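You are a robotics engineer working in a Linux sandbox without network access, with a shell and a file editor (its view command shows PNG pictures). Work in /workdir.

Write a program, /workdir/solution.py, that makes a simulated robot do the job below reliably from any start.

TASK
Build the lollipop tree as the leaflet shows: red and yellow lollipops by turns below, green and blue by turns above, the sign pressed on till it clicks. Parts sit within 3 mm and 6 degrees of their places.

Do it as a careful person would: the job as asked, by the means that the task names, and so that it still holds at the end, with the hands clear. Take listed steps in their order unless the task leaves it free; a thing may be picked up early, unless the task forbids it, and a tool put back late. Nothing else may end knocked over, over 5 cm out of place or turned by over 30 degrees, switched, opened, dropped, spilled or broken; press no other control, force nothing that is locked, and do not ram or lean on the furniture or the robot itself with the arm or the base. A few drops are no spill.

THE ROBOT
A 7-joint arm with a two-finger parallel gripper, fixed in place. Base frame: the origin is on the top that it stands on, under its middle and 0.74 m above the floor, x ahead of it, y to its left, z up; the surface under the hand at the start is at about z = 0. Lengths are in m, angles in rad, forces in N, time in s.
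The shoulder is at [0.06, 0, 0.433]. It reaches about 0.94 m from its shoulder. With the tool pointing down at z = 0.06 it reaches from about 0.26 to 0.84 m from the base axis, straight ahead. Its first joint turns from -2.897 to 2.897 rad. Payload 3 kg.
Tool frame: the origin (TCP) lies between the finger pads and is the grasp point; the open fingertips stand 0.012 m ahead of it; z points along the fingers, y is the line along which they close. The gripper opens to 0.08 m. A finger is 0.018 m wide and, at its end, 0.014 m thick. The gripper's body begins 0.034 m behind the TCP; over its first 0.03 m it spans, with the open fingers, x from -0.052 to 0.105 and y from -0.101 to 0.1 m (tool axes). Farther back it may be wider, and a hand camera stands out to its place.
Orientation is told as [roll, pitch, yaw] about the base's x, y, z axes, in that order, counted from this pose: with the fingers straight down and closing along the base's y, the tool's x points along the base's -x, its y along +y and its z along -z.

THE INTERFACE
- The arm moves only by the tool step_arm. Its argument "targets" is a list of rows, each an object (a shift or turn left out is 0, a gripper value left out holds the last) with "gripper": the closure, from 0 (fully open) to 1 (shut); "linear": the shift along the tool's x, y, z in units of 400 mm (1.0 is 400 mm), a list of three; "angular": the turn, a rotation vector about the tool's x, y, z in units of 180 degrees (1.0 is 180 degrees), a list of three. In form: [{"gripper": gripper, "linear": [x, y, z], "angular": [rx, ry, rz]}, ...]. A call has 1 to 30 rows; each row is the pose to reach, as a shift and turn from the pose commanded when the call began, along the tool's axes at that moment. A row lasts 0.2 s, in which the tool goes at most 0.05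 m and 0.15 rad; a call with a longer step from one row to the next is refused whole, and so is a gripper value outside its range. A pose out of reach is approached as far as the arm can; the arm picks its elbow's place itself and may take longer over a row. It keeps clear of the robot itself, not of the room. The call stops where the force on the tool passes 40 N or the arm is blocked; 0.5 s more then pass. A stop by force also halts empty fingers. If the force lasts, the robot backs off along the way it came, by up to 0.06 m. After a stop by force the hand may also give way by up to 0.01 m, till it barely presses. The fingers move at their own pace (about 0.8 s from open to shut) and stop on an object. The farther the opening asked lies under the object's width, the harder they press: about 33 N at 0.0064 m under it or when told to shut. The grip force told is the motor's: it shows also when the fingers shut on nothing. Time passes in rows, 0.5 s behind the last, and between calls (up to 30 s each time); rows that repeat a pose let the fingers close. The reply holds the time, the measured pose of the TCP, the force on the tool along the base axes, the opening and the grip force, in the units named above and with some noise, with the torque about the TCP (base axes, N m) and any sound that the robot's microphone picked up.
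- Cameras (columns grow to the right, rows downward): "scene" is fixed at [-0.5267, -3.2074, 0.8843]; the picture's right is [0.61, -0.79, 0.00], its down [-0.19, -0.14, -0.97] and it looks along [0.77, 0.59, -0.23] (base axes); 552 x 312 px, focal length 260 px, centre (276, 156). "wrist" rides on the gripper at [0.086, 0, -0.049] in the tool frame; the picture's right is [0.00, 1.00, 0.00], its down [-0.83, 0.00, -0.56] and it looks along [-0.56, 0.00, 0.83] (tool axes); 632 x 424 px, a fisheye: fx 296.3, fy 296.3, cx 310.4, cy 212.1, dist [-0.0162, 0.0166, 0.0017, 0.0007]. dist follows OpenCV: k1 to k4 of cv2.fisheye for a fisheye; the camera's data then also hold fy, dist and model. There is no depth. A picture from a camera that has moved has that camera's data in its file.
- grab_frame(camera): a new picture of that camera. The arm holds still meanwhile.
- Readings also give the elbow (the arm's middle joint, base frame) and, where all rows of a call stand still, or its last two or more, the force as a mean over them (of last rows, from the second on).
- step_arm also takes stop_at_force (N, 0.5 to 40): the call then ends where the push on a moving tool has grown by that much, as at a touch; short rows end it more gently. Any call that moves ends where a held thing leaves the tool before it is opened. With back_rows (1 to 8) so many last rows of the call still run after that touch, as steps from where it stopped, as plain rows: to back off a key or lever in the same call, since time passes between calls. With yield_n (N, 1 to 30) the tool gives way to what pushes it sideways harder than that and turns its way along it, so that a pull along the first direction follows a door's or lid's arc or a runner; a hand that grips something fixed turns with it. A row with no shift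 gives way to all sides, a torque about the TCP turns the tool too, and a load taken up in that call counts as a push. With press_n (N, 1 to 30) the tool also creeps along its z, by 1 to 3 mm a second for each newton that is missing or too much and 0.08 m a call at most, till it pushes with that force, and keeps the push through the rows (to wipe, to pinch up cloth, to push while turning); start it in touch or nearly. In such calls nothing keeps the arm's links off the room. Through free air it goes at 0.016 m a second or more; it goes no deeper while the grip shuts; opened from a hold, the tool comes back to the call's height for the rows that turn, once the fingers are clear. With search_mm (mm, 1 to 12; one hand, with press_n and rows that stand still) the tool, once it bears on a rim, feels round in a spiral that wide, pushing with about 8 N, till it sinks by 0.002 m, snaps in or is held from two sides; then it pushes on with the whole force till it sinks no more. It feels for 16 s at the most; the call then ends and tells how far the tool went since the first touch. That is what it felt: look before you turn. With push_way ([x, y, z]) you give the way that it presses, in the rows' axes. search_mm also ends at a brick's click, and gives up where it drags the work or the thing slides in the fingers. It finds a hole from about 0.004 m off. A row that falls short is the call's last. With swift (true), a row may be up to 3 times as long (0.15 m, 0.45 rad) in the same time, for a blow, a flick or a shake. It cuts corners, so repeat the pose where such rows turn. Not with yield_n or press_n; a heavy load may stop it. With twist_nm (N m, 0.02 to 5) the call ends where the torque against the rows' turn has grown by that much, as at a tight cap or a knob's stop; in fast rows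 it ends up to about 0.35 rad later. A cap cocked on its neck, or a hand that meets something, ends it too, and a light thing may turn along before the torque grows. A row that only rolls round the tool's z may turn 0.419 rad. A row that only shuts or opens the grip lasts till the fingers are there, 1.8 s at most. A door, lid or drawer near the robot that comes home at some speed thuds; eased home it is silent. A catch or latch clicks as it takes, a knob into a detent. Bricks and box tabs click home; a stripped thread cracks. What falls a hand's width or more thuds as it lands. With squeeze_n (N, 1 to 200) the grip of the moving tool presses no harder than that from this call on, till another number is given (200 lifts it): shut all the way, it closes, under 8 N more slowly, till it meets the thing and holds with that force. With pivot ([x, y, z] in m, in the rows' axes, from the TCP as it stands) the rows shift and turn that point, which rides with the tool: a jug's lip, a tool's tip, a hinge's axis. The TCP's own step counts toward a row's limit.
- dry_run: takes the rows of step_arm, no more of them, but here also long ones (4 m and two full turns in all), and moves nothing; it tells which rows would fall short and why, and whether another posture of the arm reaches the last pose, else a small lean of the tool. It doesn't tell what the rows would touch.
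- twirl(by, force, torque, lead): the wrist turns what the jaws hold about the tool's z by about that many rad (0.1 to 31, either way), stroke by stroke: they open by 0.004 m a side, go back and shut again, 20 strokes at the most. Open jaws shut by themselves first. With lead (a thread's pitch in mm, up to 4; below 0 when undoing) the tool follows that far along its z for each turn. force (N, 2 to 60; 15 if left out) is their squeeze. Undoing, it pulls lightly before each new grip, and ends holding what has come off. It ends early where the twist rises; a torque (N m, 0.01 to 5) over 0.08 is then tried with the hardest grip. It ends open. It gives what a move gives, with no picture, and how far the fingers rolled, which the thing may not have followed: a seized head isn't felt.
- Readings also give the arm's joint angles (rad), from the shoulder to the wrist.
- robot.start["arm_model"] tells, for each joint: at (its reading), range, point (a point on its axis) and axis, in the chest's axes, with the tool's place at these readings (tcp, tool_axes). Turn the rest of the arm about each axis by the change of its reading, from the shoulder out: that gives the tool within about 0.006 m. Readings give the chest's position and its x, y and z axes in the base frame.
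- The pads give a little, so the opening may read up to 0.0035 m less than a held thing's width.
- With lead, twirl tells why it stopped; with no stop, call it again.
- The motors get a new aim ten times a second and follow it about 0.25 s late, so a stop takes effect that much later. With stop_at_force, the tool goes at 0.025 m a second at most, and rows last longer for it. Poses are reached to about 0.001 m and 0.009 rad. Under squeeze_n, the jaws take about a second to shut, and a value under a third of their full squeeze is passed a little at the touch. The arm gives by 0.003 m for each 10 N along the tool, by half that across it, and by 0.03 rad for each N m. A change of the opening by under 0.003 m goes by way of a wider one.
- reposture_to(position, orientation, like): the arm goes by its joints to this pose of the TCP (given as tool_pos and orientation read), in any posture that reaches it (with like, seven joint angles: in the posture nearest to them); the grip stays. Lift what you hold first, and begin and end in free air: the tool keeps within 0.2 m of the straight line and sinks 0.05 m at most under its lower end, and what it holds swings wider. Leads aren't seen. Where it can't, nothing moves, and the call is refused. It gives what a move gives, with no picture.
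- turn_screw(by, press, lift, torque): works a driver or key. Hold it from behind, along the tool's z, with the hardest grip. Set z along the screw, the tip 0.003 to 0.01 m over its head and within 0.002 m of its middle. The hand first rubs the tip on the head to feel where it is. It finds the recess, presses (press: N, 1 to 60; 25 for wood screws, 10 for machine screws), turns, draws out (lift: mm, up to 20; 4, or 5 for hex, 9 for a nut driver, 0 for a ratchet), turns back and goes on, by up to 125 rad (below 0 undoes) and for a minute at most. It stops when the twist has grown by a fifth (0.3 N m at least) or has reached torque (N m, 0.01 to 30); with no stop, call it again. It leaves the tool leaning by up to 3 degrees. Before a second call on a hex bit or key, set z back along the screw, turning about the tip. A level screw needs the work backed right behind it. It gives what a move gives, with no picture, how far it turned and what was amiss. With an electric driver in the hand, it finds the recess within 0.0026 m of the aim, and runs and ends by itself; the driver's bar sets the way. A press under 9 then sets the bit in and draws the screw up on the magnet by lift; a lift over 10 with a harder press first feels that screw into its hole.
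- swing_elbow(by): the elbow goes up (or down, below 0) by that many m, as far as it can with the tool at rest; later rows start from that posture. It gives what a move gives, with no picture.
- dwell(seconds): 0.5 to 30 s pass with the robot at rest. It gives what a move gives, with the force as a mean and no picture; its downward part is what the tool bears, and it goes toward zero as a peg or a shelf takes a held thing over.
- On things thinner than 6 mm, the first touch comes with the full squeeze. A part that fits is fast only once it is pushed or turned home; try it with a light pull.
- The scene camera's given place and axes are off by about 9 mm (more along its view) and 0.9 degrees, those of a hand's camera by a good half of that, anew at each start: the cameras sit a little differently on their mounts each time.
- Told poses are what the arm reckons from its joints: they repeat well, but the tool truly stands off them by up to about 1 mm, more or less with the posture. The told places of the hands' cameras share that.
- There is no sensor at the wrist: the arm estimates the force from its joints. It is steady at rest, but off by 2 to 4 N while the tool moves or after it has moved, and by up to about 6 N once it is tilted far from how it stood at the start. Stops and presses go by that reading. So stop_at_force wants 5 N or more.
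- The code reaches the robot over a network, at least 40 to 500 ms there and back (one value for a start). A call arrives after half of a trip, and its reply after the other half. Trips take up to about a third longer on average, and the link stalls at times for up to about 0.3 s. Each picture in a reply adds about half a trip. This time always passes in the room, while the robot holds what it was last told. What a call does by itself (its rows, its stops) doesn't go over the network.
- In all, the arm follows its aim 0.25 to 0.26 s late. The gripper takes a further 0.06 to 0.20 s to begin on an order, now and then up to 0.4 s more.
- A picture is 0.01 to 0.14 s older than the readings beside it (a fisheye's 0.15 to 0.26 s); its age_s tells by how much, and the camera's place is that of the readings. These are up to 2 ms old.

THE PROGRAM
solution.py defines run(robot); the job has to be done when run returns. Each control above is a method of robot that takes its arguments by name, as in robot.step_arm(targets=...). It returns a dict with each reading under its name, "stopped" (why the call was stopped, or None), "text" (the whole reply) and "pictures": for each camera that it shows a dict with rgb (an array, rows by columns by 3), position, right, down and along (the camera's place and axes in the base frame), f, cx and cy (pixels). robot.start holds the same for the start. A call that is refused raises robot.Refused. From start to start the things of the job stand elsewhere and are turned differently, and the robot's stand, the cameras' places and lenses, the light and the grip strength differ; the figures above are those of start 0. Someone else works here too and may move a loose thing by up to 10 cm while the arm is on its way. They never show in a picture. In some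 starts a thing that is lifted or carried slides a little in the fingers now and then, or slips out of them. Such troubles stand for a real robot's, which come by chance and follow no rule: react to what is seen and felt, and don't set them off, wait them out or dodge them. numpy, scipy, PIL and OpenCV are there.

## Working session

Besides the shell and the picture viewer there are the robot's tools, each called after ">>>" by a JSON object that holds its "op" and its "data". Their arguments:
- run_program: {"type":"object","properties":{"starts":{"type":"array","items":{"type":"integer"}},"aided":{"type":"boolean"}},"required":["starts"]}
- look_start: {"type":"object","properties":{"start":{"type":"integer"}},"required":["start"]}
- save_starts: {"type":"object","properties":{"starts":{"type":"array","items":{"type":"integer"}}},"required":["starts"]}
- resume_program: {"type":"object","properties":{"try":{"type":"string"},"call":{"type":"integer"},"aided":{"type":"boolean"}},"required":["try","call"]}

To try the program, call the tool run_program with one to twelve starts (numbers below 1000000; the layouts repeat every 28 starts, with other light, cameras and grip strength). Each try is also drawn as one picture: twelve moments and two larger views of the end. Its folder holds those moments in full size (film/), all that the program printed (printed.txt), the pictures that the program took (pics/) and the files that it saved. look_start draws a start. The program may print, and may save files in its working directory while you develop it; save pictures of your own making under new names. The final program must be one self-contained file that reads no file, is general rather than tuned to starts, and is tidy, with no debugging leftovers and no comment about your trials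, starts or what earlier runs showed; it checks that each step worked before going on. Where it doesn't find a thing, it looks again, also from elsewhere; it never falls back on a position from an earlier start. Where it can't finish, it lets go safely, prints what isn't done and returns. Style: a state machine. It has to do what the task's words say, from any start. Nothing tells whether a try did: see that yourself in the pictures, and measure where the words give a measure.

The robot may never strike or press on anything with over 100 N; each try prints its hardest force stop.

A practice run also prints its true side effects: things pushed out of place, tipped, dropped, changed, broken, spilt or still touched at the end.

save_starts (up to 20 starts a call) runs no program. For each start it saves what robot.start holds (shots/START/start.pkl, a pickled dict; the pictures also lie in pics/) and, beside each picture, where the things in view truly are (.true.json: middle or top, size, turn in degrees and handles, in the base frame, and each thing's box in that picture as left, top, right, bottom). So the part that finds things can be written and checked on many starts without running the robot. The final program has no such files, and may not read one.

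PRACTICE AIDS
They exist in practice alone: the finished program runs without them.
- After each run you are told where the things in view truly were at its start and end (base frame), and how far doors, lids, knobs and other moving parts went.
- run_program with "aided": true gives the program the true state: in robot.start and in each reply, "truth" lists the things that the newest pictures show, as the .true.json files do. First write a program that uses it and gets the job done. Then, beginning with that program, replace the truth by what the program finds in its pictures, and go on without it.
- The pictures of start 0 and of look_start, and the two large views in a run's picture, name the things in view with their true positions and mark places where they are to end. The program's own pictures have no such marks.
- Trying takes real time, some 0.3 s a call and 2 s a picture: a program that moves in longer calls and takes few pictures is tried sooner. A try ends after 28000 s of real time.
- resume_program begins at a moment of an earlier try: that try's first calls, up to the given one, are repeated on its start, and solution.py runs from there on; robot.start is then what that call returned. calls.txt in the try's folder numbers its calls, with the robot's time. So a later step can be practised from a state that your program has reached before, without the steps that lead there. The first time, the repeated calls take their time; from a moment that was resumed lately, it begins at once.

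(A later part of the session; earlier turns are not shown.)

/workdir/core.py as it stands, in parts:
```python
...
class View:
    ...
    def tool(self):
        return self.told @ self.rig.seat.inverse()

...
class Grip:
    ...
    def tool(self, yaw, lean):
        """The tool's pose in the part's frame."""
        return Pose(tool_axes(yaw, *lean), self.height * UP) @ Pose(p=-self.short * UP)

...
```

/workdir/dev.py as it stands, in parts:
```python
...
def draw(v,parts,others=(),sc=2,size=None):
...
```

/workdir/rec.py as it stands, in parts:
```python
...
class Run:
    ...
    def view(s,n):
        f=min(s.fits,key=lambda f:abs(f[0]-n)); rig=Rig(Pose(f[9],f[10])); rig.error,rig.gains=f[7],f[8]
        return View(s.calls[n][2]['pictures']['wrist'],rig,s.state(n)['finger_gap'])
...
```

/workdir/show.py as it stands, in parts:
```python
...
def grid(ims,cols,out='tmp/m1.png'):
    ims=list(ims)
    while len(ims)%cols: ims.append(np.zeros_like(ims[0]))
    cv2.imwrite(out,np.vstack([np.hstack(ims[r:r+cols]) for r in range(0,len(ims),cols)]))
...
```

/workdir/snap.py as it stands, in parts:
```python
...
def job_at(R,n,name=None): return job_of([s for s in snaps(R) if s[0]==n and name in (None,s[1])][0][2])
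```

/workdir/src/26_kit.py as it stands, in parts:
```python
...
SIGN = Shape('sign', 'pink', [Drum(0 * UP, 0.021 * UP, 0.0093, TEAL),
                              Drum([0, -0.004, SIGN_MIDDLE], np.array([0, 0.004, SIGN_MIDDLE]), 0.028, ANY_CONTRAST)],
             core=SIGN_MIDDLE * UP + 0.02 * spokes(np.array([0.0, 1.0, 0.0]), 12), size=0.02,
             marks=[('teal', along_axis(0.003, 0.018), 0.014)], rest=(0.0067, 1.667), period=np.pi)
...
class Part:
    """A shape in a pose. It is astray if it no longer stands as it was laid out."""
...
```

```bash
cd /workdir; cut -c1-200 runs/028_start52/log.txt | awk 'NR>=150' | grep -v travel | sed -n 1,175p
```

```text
   fit@180 small tier x1 score 0.99 shift [-0.4, 0.5, 0.2] turn [-0.0, -0.2, 0.0]
   fit@182 small tier x1 score 0.99 shift [-0.0, -0.0, 0.4] turn [-0.1, 0.1, 0.0]
   fit@184 small tier x1 score 0.97 shift [0.1, 0.0, -0.0] turn [0.0, -0.0, 0.1]
[184] t=352 grasp small tier
[187] t=357 gauge small tier
   fit@188 held small tier x1 score 0.77 shift [-0.3, 1.0, -0.0] turn [-0.3, 0.1, 0.2]
   has_moved False
   fit@188 held small tier x1 score 0.79 shift [-0.2, 0.9, -0.1] turn [-0.0, 0.0, 0.0]
   fit@188 held small tier x3 score 0.78 shift [1.5, 0.1, 0.1] turn [2.6, 3.5, 0.2]
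   gauged [-0.5, 1.0, -0.0]
[188] t=357 carry small tier
   route small tier [736.9, 9.3, 0.6]  2.36 0.0 [ 0.05  0.09 -0.    2.46 -0.    0.6  -2.04] 4.1s
[189] t=362 align small tier
   fit@191 held small tier x1 score 0.77 shift [1.2, -0.3, -0.4] turn [-0.2, -0.8, -0.9]
   has_moved False
   fit@191 large tier x1 score 1.00 shift [-0.0, -0.0, -0.0] turn [0.3, -0.1, -0.0]
   fit@193 held small tier x1 score 0.92 shift [1.1, -0.3, -0.3] turn [0.0, -0.5, -0.5]
   has_moved False
   fit@193 large tier x1 score 1.00 shift [-0.5, -0.1, 0.3] turn [0.3, -0.1, 0.0]
[194] t=367 thread small tier
   push -1.0
[196] t=376 release small tier
[198] t=380 check small tier
   fit@199 small tier x1 score 0.87 shift [0.9, -0.9, 0.7] turn [-0.2, -0.0, -0.3]
[199] t=380 choose small tier
   route sign [894.5, -44.1, 12.0]  ( 0.52 (0.6 0.0) 0.0 0.0) 0.93 [ 0.13  1.13 -0.21  1.08 -0.5   0.63  1.3 ] 2.4s
[199] t=380 approach sign
   fit@206 sign x1 score 0.92 shift [-1.2, 0.3, 0.0] turn [0.1, -0.8, -2.1]
   fit@208 sign x1 score 0.92 shift [-0.7, 0.5, 1.4] turn [0.1, -0.3, 0.3]
   fit@210 sign x1 score 0.90 shift [0.1, -0.0, -0.0] turn [0.1, -0.1, -0.2]
   SETBACK The sign is not where it was. | 
[210] t=401 recover sign
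[211] t=404 survey sign
[213] t=406 search sign
[248] t=453 take_stock sign
   loose [('yellow', [276.5, 208.5, 89.0]), ('blue l', [328.3, 164.4, 89.0]), ('blue l', [840.4, 168.3, 89.0]), ('red lo', [881.4, 142.7, 89.0]), ('yellow', [377.1, 167.9, 89.0]), ('yellow', [799.6, 1
[248] t=453 choose sign
   route sign [893.4, -43.7, 12.0]  ( 0.52 (0.6 0.0) 0.0 0.0) 1.99 [ 0.13  1.14 -0.21  1.06 -0.5   0.66  1.34] 5.0s
[248] t=453 approach sign
   fit@253 sign x1 score 0.93 shift [-0.3, 0.4, 0.4] turn [0.0, -0.3, -0.0]
   fit@255 sign x1 score 0.92 shift [-0.3, 0.1, 0.6] turn [0.1, -0.3, -0.0]
   SETBACK The sign is not where it was. | 
[255] t=488 recover sign
[256] t=491 survey sign
[258] t=492 search sign
[293] t=540 take_stock sign
   fit@293 red head x1 score 0.02 shift [7.9, 6.1, -0.0] turn [0.0, 0.0, 0.0]
   loose [('yellow', [276.6, 208.5, 89.0]), ('blue l', [328.4, 164.4, 89.0]), ('blue l', [840.4, 168.1, 89.0]), ('yellow', [377.2, 167.7, 89.0]), ('red lo', [881.8, 142.7, 89.0]), ('yellow', [799.5, 1
[293] t=540 choose sign
   route sign [893.2, -43.7, 12.0]  ( -0.87 (0.6 0.0) 0.0 0.0) 2.1 [-0.24  1.15  0.2   1.04  0.51  0.7  -1.37] 2.1s
[293] t=540 approach sign
   fit@299 sign x1 score 0.85 shift [1.3, 2.1, -0.6] turn [-1.5, -2.0, -1.7]
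   fit@301 sign x1 score 0.89 shift [-1.2, -1.0, 1.4] turn [-0.3, 0.5, 1.7]
   fit@303 sign x1 score 0.91 shift [-0.6, -0.5, 0.1] turn [0.4, 0.5, -0.0]
[303] t=582 grasp sign
[306] t=587 gauge sign
   fit@307 held sign x1 score 0.96 shift [1.8, 0.0, -1.4] turn [0.0, 1.8, -0.3]
   has_moved True
   fit@307 held sign x22 score 0.96 shift [3.8, 0.1, 3.0] turn [-0.0, 0.0, -0.0]
   fit@307 held sign x17 score 0.96 shift [33.8, -0.0, -12.9] turn [-0.1, 43.9, -0.2]
   gauged [5.2, 0.0, -4.9]
   fit@310 held sign x1 score 0.96 shift [2.0, 0.1, -1.5] turn [0.0, 1.7, 0.1]
   has_moved True
   fit@310 held sign x22 score 0.92 shift [1.1, 0.1, 4.2] turn [-0.0, -0.0, 0.0]
   fit@310 held sign x17 score 0.95 shift [33.7, 0.0, -12.8] turn [-0.0, 43.6, 0.1]
   gauged [5.1, 0.1, -4.5]
[310] t=592 carry sign
   route sign [892.8, -43.0, 12.9]  0.0 0.0 [-0.06  0.42  0.02  1.87  0.2   1.56 -2.9 ] 2.8s
[311] t=595 align sign
   fit@313 held sign x1 score 0.91 shift [-0.1, 0.3, 0.4] turn [0.2, -1.0, 0.3]
   has_moved False
   fit@313 small tier x1 score 0.99 shift [-0.1, -0.7, -0.2] turn [-0.1, -0.4, -0.0]
   fit@315 held sign x1 score 0.93 shift [-0.3, 0.3, 0.4] turn [0.2, -0.9, 0.3]
   has_moved False
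   fit@315 small tier x1 score 0.99 shift [-0.0, -0.1, -0.2] turn [-0.0, -0.2, -0.0]
[316] t=600 press_on sign
   call 317 step_arm stopped: stopped in row 6: the force on the tool changed by as much a heard: None [2.3, 2.7, 1.8]
   push 17.2
   SETBACK The sign has not clicked. | stopped in row 6: the force on the tool changed by as much as was aske
[317] t=602 recover sign
[318] t=605 survey sign
[319] t=605 search sign
[344] t=641 take_stock sign
   loose [('blue l', [840.3, 168.2, 89.0]), ('yellow', [276.9, 208.3, 89.0]), ('blue l', [329.2, 163.5, 89.0]), ('red lo', [881.5, 142.6, 89.0]), ('green ', [854.4, 100.4, 89.0]), ('yellow', [377.2, 1
[344] t=641 gauge sign
   fit@345 held sign x1 score 0.95 shift [-2.1, 0.1, 1.7] turn [0.2, -3.9, -0.2]
   has_moved True
   fit@345 held sign x22 score 0.91 shift [-1.1, 0.1, 5.8] turn [-0.0, -0.0, -0.0]
   fit@345 held sign x17 score 0.93 shift [30.3, 0.1, -13.9] turn [0.2, 36.4, 0.1]
   gauged [0.1, 0.2, -0.2]
   fit@349 held sign x1 score 0.96 shift [-1.7, 0.1, 1.4] turn [0.1, -3.1, 0.1]
   has_moved True
   fit@349 held sign x22 score 0.97 shift [-0.9, 0.0, 5.6] turn [0.0, -0.0, 0.0]
   fit@349 held sign x17 score 0.97 shift [29.9, 0.0, -13.8] turn [0.1, 36.8, 0.1]
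   gauged [0.1, 0.1, -0.3]
[349] t=681 carry sign
   route sign [892.8, -43.0, 12.9]  4.71 0.16 [-0.14  0.04  0.01  2.49  1.13  0.8  -2.25] 3.4s
[350] t=685 align sign
   fit@352 small tier x1 score 0.98 shift [-1.0, 0.2, -0.4] turn [-0.4, 0.1, -0.2]
   fit@354 small tier x1 score 0.99 shift [-0.0, -0.1, -0.1] turn [-0.2, 0.1, -0.1]
[355] t=691 press_on sign
   call 356 step_arm stopped: stopped in row 6: the force on the tool changed by as much a heard: None [0.3, 2.5, 2.0]
   push 17.4
   SETBACK The sign has not clicked. | stopped in row 6: the force on the tool changed by as much as was aske
[356] t=692 recover sign
[357] t=694 gauge sign
   fit@358 held sign x1 score 0.96 shift [-1.9, -0.0, 1.8] turn [0.1, -3.2, -0.3]
   has_moved True
   fit@358 held sign x22 score 0.96 shift [2.4, -0.0, 4.0] turn [-0.0, -0.0, -0.0]
   fit@358 held sign x17 score 0.91 shift [29.9, -0.0, -14.0] turn [0.1, 37.9, -0.3]
   gauged [0.5, -0.0, -0.9]
   fit@361 held sign x1 score 0.96 shift [-1.8, -0.1, 1.7] turn [0.1, -3.1, -0.3]
   has_moved True
   fit@361 held sign x22 score 0.97 shift [-1.1, -0.0, 6.0] turn [-0.0, -0.0, -0.0]
   fit@361 held sign x17 score 0.97 shift [29.9, 0.0, -13.8] turn [0.1, 36.4, -0.2]
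   gauged [-0.3, -0.0, 0.2]
[361] t=699 carry sign
   route sign [892.8, -43.0, 12.9]  0.0 1.0 [-0.06  0.41  0.02  1.88  0.2   1.55 -2.91] 5.1s
[363] t=705 align sign
   fit@365 held sign x1 score 0.92 shift [-0.1, 0.3, 0.5] turn [0.1, -1.0, 0.5]
   has_moved False
   fit@365 small tier x1 score 0.99 shift [0.8, -0.2, -0.3] turn [-0.1, -0.4, -0.0]
   fit@367 held sign x1 score 0.94 shift [-0.3, 0.3, 0.6] turn [0.1, -1.0, 0.5]
   has_moved False
   fit@367 small tier x1 score 0.99 shift [0.1, -0.3, -0.1] turn [-0.0, -0.2, 0.0]
[368] t=710 press_on sign
   call 369 step_arm stopped: stopped in row 6: the force on the tool changed by as much a heard: None [0.8, 2.8, 0.6]
   push 16.5
   SETBACK The sign has not clicked. | stopped in row 6: the force on the tool changed by as much as was aske
[369] t=712 recover sign
[370] t=715 gauge sign
   fit@371 held sign x1 score 0.92 shift [-0.1, 0.3, 0.6] turn [0.0, -1.0, 0.5]
   has_moved False
   fit@371 held sign x1 score 0.94 shift [0.2, 0.1, 0.2] turn [0.0, -0.0, 0.1]
   fit@371 held sign x3 score 0.92 shift [2.8, 0.2, -2.2] turn [0.0, 3.6, 0.4]
   gauged [-0.2, 0.3, 0.6]
[371] t=715 carry sign
   route sign [892.8, -43.0, 12.9]  4.71 1.16 [-0.13  0.04  0.01  2.49  1.11  0.78 -2.23] 2.6s
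[372] t=718 align sign
   fit@374 held sign x1 score 0.95 shift [-1.8, -0.3, 1.5] turn [-0.1, -2.5, -0.5]
   has_moved True
   SETBACK The sign has slid in the fingers. | 
[374] t=719 recover sign
[375] t=720 survey sign
[376] t=720 search sign
[401] t=756 take_stock sign
   loose [('yellow', [276.7, 208.4, 89.0]), ('red lo', [881.5, 142.6, 89.0]), ('blue l', [840.2, 168.0, 89.0]), ('blue l', [328.6, 163.6, 89.0]), ('yellow', [377.0, 167.7, 89.0]), ('green ', [854.0, 1
[401] t=756 gauge sign
   fit@402 held sign x1 score 0.95 shift [-2.1, -0.2, 1.5] turn [-0.0, -3.2, -0.5]
   has_moved True
   fit@402 held sign x22 score 0.91 shift [-1.5, -0.1, 5.9] turn [-0.0, -0.0, -0.1]
   fit@402 held sign x17 score 0.96 shift [30.3, -0.0, -13.3] turn [0.1, 36.6, -0.3]
   gauged [-0.4, -0.1, 0.0]
   fit@406 held sign x1 score 0.95 shift [-1.8, -0.3, 1.4] turn [-0.1, -2.6, -0.6]
   has_moved True
   fit@406 held sign x22 score 0.97 shift [-1.3, -0.2, 5.7] turn [-0.0, -0.0, -0.1]
   fit@406 held sign x17 score 0.97 shift [29.9, -0.1, -13.1] turn [0.0, 36.7, -0.5]
   gauged [-0.5, -0.3, 0.1]
[406] t=792 carry sign
   route sign [892.8, -43.0, 12.9]  3.14 1.47 [ 1.72  0.69 -1.33  2.53  2.03  0.11 -1.05] 9.1s
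[410] t=802 align sign
   fit@412 held sign x1 score 0.97 shift [-1.6, 0.0, 1.6] turn [-0.0, -2.7, -0.1]
   has_moved True
   SETBACK The sign has slid in the fingers. | 
[412] t=803 recover sign
[413] t=804 gauge sign
   fit@414 held sign x1 score 0.96 shift [-1.6, 0.0, 1.6] turn [-0.0, -2.9, -0.1]
   has_moved True
   fit@414 held sign x22 score 0.97 shift [2.2, 0.1, 4.6] turn [-0.0, -0.0, -0.0]
   fit@414 held sign x17 score 0.95 shift [30.3, 0.0, -13.0] turn [-0.1, 37.7, -0.3]
   gauged [0.4, 0.1, 0.1]
   fit@420 held sign x1 score 0.97 shift [-1.5, -0.0, 1.5] turn [0.0, -2.7, -0.1]
   has_moved True
   fit@420 held sign x22 score 0.97 shift [-0.8, -0.0, 5.7] turn [-0.0, -0.0, -0.0]
   fit@420 held sign x17 score 0.97 shift [29.9, 0.0, -13.1] turn [-0.1, 36.8, -0.0]
```

```bash
cd /workdir; cat src/35_fit.py; grep -n "def gauged" -B25 -A40 src/40_find.py
```

```text
# ---------------------------------------------------------------- fitting outlines

LEVEL = np.array([0.02, 0.02, 2e-5, 2e-4, 2e-4, 0.3])
STANDING = np.array([0.01, 0.01, 0.0004, 0.01, 0.01, 0.2])
ANYHOW = np.array([0.008, 0.008, 0.008, 0.04, 0.2, 0.2])
LYING = np.array([0.008, 0.008, 2e-5, 2e-4, 0.2, 2e-3])
ON_POLE = np.array([0.005, 0.005, 0.0004, 0.03, 0.03, 0.1])
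IN_HAND = np.array([0.0005, 0.0005, 0.0005, 0.04, 0.04, 0.1])
SLIDES = np.arange(-0.0045, 0.028, 0.0015)
PIVOTS = np.arange(-8, 9) * 0.08
SWINGS = turn([(0.014 * roll, 0.014 * pitch, 0) for roll in range(-30, 31) for pitch in range(-57, 58)])
MOUNT_SPREAD = np.array([0.006] * 3 + [0.012] * 3)
LEAST_EDGE = 5.0


def match(view, part, reach, others=()):
    """Outline points of the part, their normals in the picture, their trust, how much of the outline
    each stands for, and the offsets and strengths of the edges found near them."""
    eye = view.pose.p
    spacing = 2.5 * norm(eye - part.middle()) / view.focal[0]
    points, tangents, outward, contrast, trust = part.shape.outline(part.pose.inverse()(eye), spacing)
    points = part.pose(points)
    seen = view.shows(points, others)
    points, tangents, outward = points[seen], tangents[seen] @ part.pose.R.T, outward[seen] @ part.pose.R.T
    if not len(points):
        return (points, np.zeros((0, 2))) + (np.zeros(0),) * 4
    pixels = view.project(points)
    along = view.project(points + spacing / 25 * tangents) - pixels
    normals = unit(along)[:, ::-1] * [1, -1]
    normals *= np.sign(np.sum((view.project(points + 1e-4 * outward) - pixels) * normals, 1))[:, None]
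    return (points, normals, trust[seen], 10 * norm(along)) + view.edges(pixels, normals, contrast[seen], reach)


def support(part, views, others=(), within=1.2):
    """The share of the part's visible outline that lies on edges, and the length of that outline."""
    found = [match(view, part, 1.5 * within, others)[3:] for view in views]
    lengths, offsets, strengths = (np.concatenate(column) for column in zip(*found))
    merit = (np.abs(offsets) < within) * np.clip(strengths / LEAST_EDGE - 0.5, 0, 1)
    return merit @ lengths / max(lengths.sum(), 1), lengths.sum()


def fit(parts, views, spread=LEVEL, reaches=(6, 4, 2, 2), others=(), calibrate=False):
    """Moves the parts until their outlines lie on the edges in the views. `spread` tells how far
    each may shift, and turn about its own axes. With calibrate, the camera's seat is solved too."""
    rig, count = views[0].rig, len(parts)
    priors = [part.pose for part in parts]
    firmness = np.concatenate([np.tile(spread, count), MOUNT_SPREAD if calibrate else np.full(6, 1e-9)]) ** -2.0
    for reach in reaches:
        rows, offsets, weights = [], [], []
        for k, part in enumerate(parts):
            for view in views:
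                points, normals, trust, _, offset, strength = match(view, part, reach, others)
                pixels, eye = view.project(points), view.pose
                slope = np.stack([np.sum((view.project(points + 1e-5 * way) - pixels) * normals, 1) / 1e-5
                                  for way in np.eye(3)], 1)
                row = np.zeros((len(points), 6 * count + 6))
                row[:, 6 * k:6 * k + 6] = np.hstack([slope, np.cross(points - part.pose.p, slope) @ part.pose.R])
                row[:, -6:] = -np.hstack([slope @ eye.R, np.cross(points - eye.p, slope) @ eye.R])
                rows.append(row)
                offsets.append(offset)
                weights.append(trust * np.clip(strength / LEAST_EDGE - 0.7, 0, 2) / 2)
        rows, offsets, weights = np.vstack(rows), np.concatenate(offsets), np.concatenate(weights)
        moves = [np.append(part.pose.p - old.p, turn_of(old.R.T @ part.pose.R)) for old, part in zip(priors, parts)]
        strayed = np.concatenate(moves + [rig.error * calibrate])
        step = np.zeros(len(firmness))
        for scale in np.geomspace(reach, max(reach / 5, 0.4), 6):
            weighted = rows.T * (weights / (1 + ((offsets - rows @ step) / scale) ** 2) ** 1.5)
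            step = np.linalg.solve(weighted @ rows + np.diag(firmness), weighted @ offsets - firmness * strayed)
        for part, twist in zip(parts, step.reshape(-1, 6)):
            part.pose = Pose(part.pose.R @ turn(twist[3:]), part.pose.p + twist[:3])
        if calibrate:
            rig.error = rig.error + step[-6:]


def paint_samples(part, views, others=(), mark=None):
    """For each sight of a point of the part's core, or of this mark, whether it shows the right paint."""
    paint, points = mark[:2] if mark else (part.shape.paint, part.shape.core)
    points, samples = part.pose(points), []
    for view in views:
        shown = view.shows(points, others)
        if mark:
            shown &= ~part.shape.covers(mark[1], part.pose.inverse()(view.pose.p))
        samples.append(view.sample(view.mask(paint), view.project(points))[shown])
    return np.concatenate(samples)


def painted(part, views, others=()):
    samples = paint_samples(part, views, others)
    return samples.sum() / max(len(samples), 1)


def likeness(part, views, others=(), within=1.2):
    """From 0 to 1: how well outline and colour bear out that the part is there. A pale mark, which is
    lost from afar, does not count."""
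    share, tried = support(part, views, others, within)
    samples = [paint_samples(part, views, others, mark) for mark in part.shape.marks if mark[0] != 'pale']
    samples += [paint_samples(part, views, others)] * (part.shape.paint != 'white')
    return share * min(tried / 20, 1) * min([seen.mean() for seen in samples if len(seen)] + [0.4]) / 0.4


def evidence(part, views, others=(), within=1.2):
    """Ranks poses of one part: the more of its outline is borne out, and the less isn't, the better."""
    return (likeness(part, views, others, within) - 0.35) * support(part, views, others, within)[1]


def best_fit(shape, poses, views, others=(), spread=LEVEL, reaches=(8, 5, 3, 2), within=2.0):
    """The part fitted from the most promising of these poses, and its likeness."""
    parts = [Part(shape, pose) for pose in poses]
    for part in parts:
        fit([part], views, spread, reaches[:2], others)
    best = parts[0] if len(parts) == 1 else max(parts, key=lambda part: evidence(part, views, others, 1.5 * within))
    fit([best], views, spread, reaches[2:], others)
    return best, likeness(best, views, others, within)


def apart(one, other):
    """How far two measures of a part differ at its lower end."""
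    end = one.shape.box[0, 0] * UP
    return norm(one.pose(end) - other.pose(end))


def print_stays(before, after, head):
    """Whether the white print on the head of a held lollipop is where it was in the earlier picture."""
    x, y = np.rint(before.of_load().project(head)).astype(int)
    whiteness = [cv2.GaussianBlur(view.rgb.min(2) / (view.rgb.max(2) + 20), (0, 0), 1) for view in (before, after)]
    then, now = (image - cv2.GaussianBlur(image, (0, 0), 3) for image in whiteness)
    scores = cv2.matchTemplate(now[y - 42:y + 42, x - 36:x + 36], then[y - 32:y + 32, x - 28:x + 28],
                               cv2.TM_CCOEFF_NORMED).max(1)
    return scores.max() > 0.5 and abs(scores.argmax() - 10) <= 2


def has_moved(load, before, after):
    """Whether the load sits otherwise in the fingers than it did in the earlier picture."""
    if load.shape.head is not load.shape:
        return not print_stays(before, after, load.pose.p)
    found, score = best_fit(load.shape, [load.pose], [after.of_load()], spread=IN_HAND)
    return score < 0.6 or apart(found, load) > 0.002


def along_streak(lollipop, view):
    """A held lollipop's pose, swung about its head so that the stick lies on the pale streak in the
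    picture and ends with it; and how clearly that streak and its end stand out, from 0 to 1."""
    rgb = cv2.GaussianBlur(view.rgb, (0, 0), 0.7) * view.rig.gains.astype(np.float32)
    paleness = np.clip((rgb.min(2) / (rgb.max(2) + 1) - 0.64) / 0.2, 0, 1)
    eye, ways = view.pose.p, -SWINGS @ lollipop.axis
    shaft = lollipop.p + np.linspace(0.036, STICK_REACH, 14)[:, None, None] * ways
    bare = unit(shaft - eye) @ unit(lollipop.p - eye) < np.cos(0.18)
    rays = unit(shaft[-1] - eye)
    beside = unit(np.cross(rays, ways))
    onward = np.cross(beside, rays)
    ends = shaft[-1] + onward * STICK_RADIUS * np.abs(np.sum(rays * ways, 1, keepdims=True))
    steps = np.array([0.0004, 0.0008, 0.0014, 0.002, 0.003])[:, None, None] * onward
    on, left, right, within, beyond = (view.sample(paleness, view.project(points)) for points in (
        shaft, shaft - 0.003 * beside, shaft + 0.003 * beside, ends - steps, ends + steps))
    streak = np.sum((on - (left + right) / 2) * bare, 0) / np.maximum(bare.sum(0), 8)
    end = np.mean(within - beyond, 0)
    best = np.argmax(streak + 0.5 * end)
    return Pose(SWINGS[best] @ lollipop.R, lollipop.p), min(streak[best], end[best])


def gauged(load, view, moved):
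    """The load as the picture shows it in the fingers, or None if it isn't clearly seen. If it has moved,
    it may have slid down, and turned about the line along which they close."""
    views, shape = [view.of_load()], load.shape
    slides = [load.pose.shifted(-slide * view.tool.R[2] * [1, 0, 1]) for slide in (SLIDES if moved else [0])]
    head, _ = best_fit(shape.head, slides, views, spread=IN_HAND * [1, 1, 1, 0.01, 0.01, 0.01])
    if shape.head is shape:
        hinge = Pose(p=np.clip(head.middle(), -0.007, 0.007))
        poses = [hinge @ Pose(turn([0, pivot, 0])) @ hinge.inverse() @ head.pose for pivot in PIVOTS if moved or abs(pivot) < 0.1]
        found, score = best_fit(shape, poses, views, spread=IN_HAND)
        return found if score > 0.6 else None
    pose, clearness = along_streak(head.pose, views[0])
    return Part(shape, pose) if clearness > 0.4 else None


def borne_out(found, measures):
    """The measure if one of the others agrees with it, else None. Those of a stick scatter more and are averaged."""
    tolerance, share = (0.0015, 0.0) if found.shape.head is found.shape else (0.0028, 0.4)
    for other in measures:
        if apart(found, other) < tolerance:
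            return Part(found.shape, found.pose.towards(other.pose, share))
    return None
```

```bash
cd /workdir; cat rec.py | head -80; cat snap.py; python3 rec.py 028s52 3 1 - 303 307 310 313 315 345
```

```text
from dev import *
import sys
np.set_printoptions(precision=2,suppress=True,linewidth=200)
SH={s.name:s for s in [FOOT,LARGE_TIER,SMALL_TIER,SPACER,SIGN,*LOLLIPOPS.values()]}
def rundir(r): return (glob.glob('runs/'+r.replace('s','_start') if '_' not in r else 'runs/'+r) or sorted(glob.glob(f'runs/{r}*')))[-1]
class Run:
    def __init__(s,r):
        s.dir=rundir(r); s.calls=[]
        with open(s.dir+'/rec.pkl','rb') as f:
            while True:
                try: s.calls.append(pickle.load(f))
                except Exception: break
        if len(s.calls)>1 and s.calls[1][0]=='resumed':
            r,n=s.calls[1][2]; old=Run(r); s.calls=old.calls[:n+1]+s.calls[2:]; s.old=[f for f in old.fits if f[0]<=n]
        try: s.fits=getattr(s,'old',[])+pickle.load(open(s.dir+'/fits.pkl','rb'))
        except Exception: s.fits=[]
    def state(s,n):
        while not isinstance(s.calls[n][2],dict) or 'finger_gap' not in s.calls[n][2]: n-=1
        return s.calls[n][2]
    def looks(s): return [n for n,c in enumerate(s.calls) if c[0]=='grab_frame']
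    def view(s,n):
        f=min(s.fits,key=lambda f:abs(f[0]-n)); rig=Rig(Pose(f[9],f[10])); rig.error,rig.gains=f[7],f[8]
        return View(s.calls[n][2]['pictures']['wrist'],rig,s.state(n)['finger_gap'])
    def parts(s,n,prior=False): return [Part(SH[f[1].rstrip('*')],(s.view(n).tool if f[1][-1]=='*' else Pose())@Pose(*(f[4:6] if prior else f[2:4]))) for f in s.fits if f[0]==n and f[1].rstrip('*') in SH]
if __name__=='__main__':
    import os
    if os.path.exists('tmp/m1.png'): os.remove('tmp/m1.png')
    R=Run(sys.argv[1]); cols=int(sys.argv[2]); sc=float(sys.argv[3]); box=list(map(int,sys.argv[4].split(','))) if ',' in sys.argv[4] else None; ims=[]
    for a in sys.argv[5:]:
        n=min(R.looks(),key=lambda k:abs(k-int(a.rstrip('r')))); v=R.view(n); P=[] if a.endswith('r') else R.parts(n)
        im=draw(v,P[-1:] if len({p.shape for p in P})==1 else P,sc=sc)
        if box: x,y,w,h=[int(b*sc) for b in box]; im=np.ascontiguousarray(im[y:y+h,x:x+w])
        cv2.putText(im,a,(4,14),0,0.5,(0,255,255),1); ims.append(im)
    show.grid(ims,cols)
from rec import *
import io,core
SHX=dict(SH,block=BLOCK,leaflet=LEAFLET); SHX["peg board"]=BOARD
def snaps(R):
    out=[]
    with open((R.dir if hasattr(R,'dir') else 'runs/'+R.replace('s','_start'))+'/states.pkl','rb') as f:
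        while True:
            try: out.append(pickle.load(f))
            except Exception: return out
def grip_of(k):
    if len(k)==2: return (sum([*GRIPS.values(),*LYING_GRIPS.values(),*ASIDE_GRIPS.values()],[])*3)[k[1]]
    return getattr(core,k[1])[SHX[k[2]]][k[3]]
def job_of(b):
    job=Job.__new__(Job); u=pickle.Unpickler(io.BytesIO(b))
    u.persistent_load=lambda k:{'shape':lambda:SHX[k[1]],'robot':lambda:None,'grip':lambda:grip_of(k),'none':lambda:None,'rgb':lambda:np.frombuffer(k[1],np.uint8).reshape(k[2]).astype(np.float32),'class':lambda:getattr(core,k[1]),'job':lambda:job}[k[0]]()
    job.__dict__.update(u.load()); b=job.bench
    if not hasattr(b,'walls'): b.leaflet=[]; b.walls=[Slab(b.table @ Pose(p=(TABLE_DEPTH + 2, 0, 0)), (2, 2, 2))] if b.table else []
    return job
def job_at(R,n,name=None): return job_of([s for s in snaps(R) if s[0]==n and name in (None,s[1])][0][2])
```

View /workdir/tmp/m1.png

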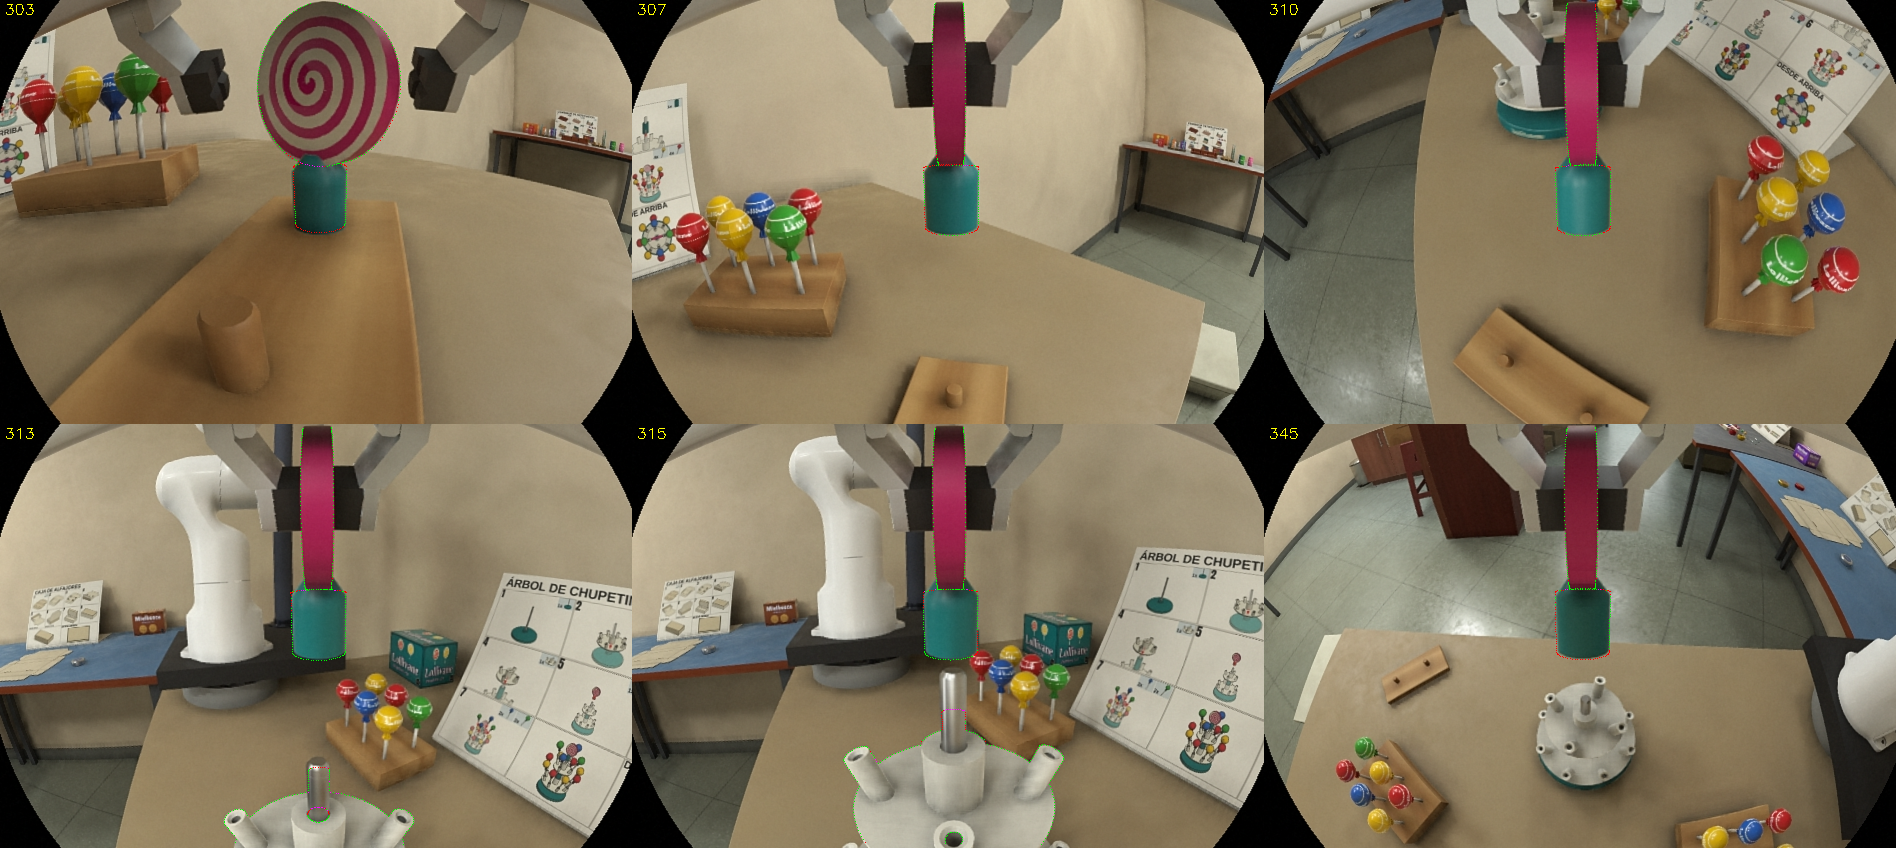

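```bash
cd /workdir; cat src/26_kit.py | head -90; cat > t_sg.py <<'E'
from snap import *
R=Run('028s52')
j0=job_at(R,306,'gauge'); j1=job_at(R,310,'carry')
ims=[]
for n in (303,307,310,315):
    v=R.view(n)
    for L in (j0.arm.load,j1.arm.load):
        P=Part(SIGN,v.tool@L.pose)
        im=draw(v,[P],sc=4); ims.append(np.ascontiguousarray(im[4*130:4*250,4*275:4*365]))
show.grid(ims,4)
E
python3 t_sg.py
```

```text
# ---------------------------------------------------------------- the kit

POLE_TOP = 0.185
SOCKET_LEAN = np.radians(20)
SOCKET_DEPTH = 0.022
HEAD_GIRTH = np.array([16.0, 16.0, 15.9, 16.2, 16.9, 16.4, 16.1, 16.2, 16.2]) / 1000
STICK_RADIUS = 0.0023
STICK_REACH = 0.084
SIGN_MIDDLE = 0.050
BOARD_TOP = 0.012
TEAL = PAINTS['teal'].contrast
TEAL_TINT = TEAL * [0, 0, 0, 2, 2, 2, 0]
PALER = PAINTS['white'].contrast * [0.4, 0.4, 0.4, 2, 2, 2, 0] + 0.5 * ANY_CONTRAST


def ring(radius, z, count=12):
    return radius * spokes(UP, count) + z * UP


def along_axis(low, high, count=8):
    return np.linspace(low, high, count)[:, None] * UP


def tier_shape(name, radius, socket_radius, count):
    solids = [Drum(0.0046 * UP, 0.0052 * UP, radius, WHITER), Drum(0 * UP, 0.004 * UP, 0.013, None),
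              Drum(0.005 * UP, 0.034 * UP, 0.0138, WHITER)]
    holes, mouths = [Hole(0.034 * UP, UP, 0.0051)], []
    for k in range(count):
        spoke = upright((0, 0, 0), 2 * np.pi * k / count)
        mouth = spoke @ Pose(turn([0, SOCKET_LEAN, 0]), (socket_radius, 0, 0.0278))
        solids.append(Drum(mouth([0, 0, -0.023]), mouth.p, 0.0063, WHITER))
        holes.append(Hole(mouth([0, 0, -0.0016]), mouth.axis, 0.0027))
        mouths.append(mouth)
    shape = Shape(name, 'white', solids, holes, ring(0.62 * radius, 0.005), radius, period=2 * np.pi / count)
    shape.mouths = mouths
    return shape


def lollipop_shape(paint):
    solids = [Ball(HEAD_GIRTH, PAINTS[paint].contrast), Drum(-0.019 * UP, -0.011 * UP, 0.0105, None),
              Drum(-0.031 * UP, -0.019 * UP, 0.006, None), Drum(-STICK_REACH * UP, -0.03 * UP, STICK_RADIUS, PALER)]
    core = np.vstack([ring(0.008, 0.002), ring(0.004, -0.006, 4)])
    marks = [(paint, along_axis(-0.029, -0.021, 4), 0.011), ('pale', along_axis(-0.08, -0.035), 0.0055)]
    shape = Shape(paint + ' lollipop', paint, solids, core=core, size=0.014, marks=marks, rest=(0.016, 1.407))
    shape.head = Shape(paint + ' head', paint, solids[:2], core=core)
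    return shape


def holder_shape(name, half, places, peg=0.0):
    """A slab with places for parts to stand, and pegs there if it has any."""
    top, places = 2 * half[2] * UP, np.array([(x, y, 0) for x, y in places])
    pegs = [Drum(place + top, place + top + peg * UP, 0.005, None) for place in places if peg]
    return Shape(name, None, [Slab(Pose(p=top / 2), half)] + pegs, core=places)


def sheet_points(across, up):
    """Points of the leaflet's face about the middle of its lower edge; across runs -1..1, up 0..1."""
    across, up = np.meshgrid(across, up)
    return np.stack([0.2105 * across, 0.151 * up, 0.0045 + 0.2615 * up], -1).reshape(-1, 3)


FOOT = Shape('foot', 'teal', [Drum(0.008 * UP, 0.0136 * UP, 0.0723, TEAL_TINT), Drum(0.015 * UP, 0.04 * UP, 0.013, None),
                              Drum(0.04 * UP, POLE_TOP * UP, 0.005, None)], core=ring(0.055, 0.017), size=0.07)
POLE_END = Shape('pole end', None, [Drum(0 * UP, 0.022 * UP, 0.005, ANY_CONTRAST)], core=along_axis(0, 0.022))
LARGE_TIER = tier_shape('large tier', 0.068, 0.0631, 8)
SMALL_TIER = tier_shape('small tier', 0.046, 0.0422, 4)
SPACER = Shape('spacer', 'teal', [Drum(0 * UP, 0.044 * UP, 0.0109, TEAL)], [Hole(0.044 * UP, UP, 0.0058)],
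               along_axis(0.006, 0.038), 0.011, [('teal', along_axis(0.002, 0.042), 0.015)], (0.011, np.pi / 2))
SIGN = Shape('sign', 'pink', [Drum(0 * UP, 0.021 * UP, 0.0093, TEAL),
                              Drum([0, -0.004, SIGN_MIDDLE], np.array([0, 0.004, SIGN_MIDDLE]), 0.028, ANY_CONTRAST)],
             core=SIGN_MIDDLE * UP + 0.02 * spokes(np.array([0.0, 1.0, 0.0]), 12), size=0.02,
             marks=[('teal', along_axis(0.003, 0.018), 0.014)], rest=(0.0067, 1.667), period=np.pi)
BLOCK = holder_shape('block', (0.072, 0.048, 0.015), itertools.product((-0.048, 0, 0.048), (-0.024, 0.024)))
BOARD = holder_shape('peg board', (0.07, 0.03, BOARD_TOP / 2), ((-0.035, 0), (0.035, 0)), peg=0.014)
SHEET = Pose(turn([-np.pi / 6, 0, 0]), sheet_points(0, 0.5)[0]) @ Pose(p=(0, 0.001, 0))
LEAFLET = Shape('leaflet', 'white', [Slab(SHEET, (0.2105, 0.001, 0.151), PALER)], core=sheet_points(0, 0.5))
LOLLIPOPS = {paint: lollipop_shape(paint) for paint in ('red', 'yellow', 'green', 'blue')}


class Part:
    """A shape in a pose. It is astray if it no longer stands as it was laid out."""

    def __init__(self, shape, pose, astray=False):
        self.shape, self.pose, self.astray = shape, pose, astray

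    def middle(self):
        return self.pose(self.shape.core.mean(0))

    def bottom(self):
        return min(solid.bottom(self.pose) for solid in self.shape.solids)
```

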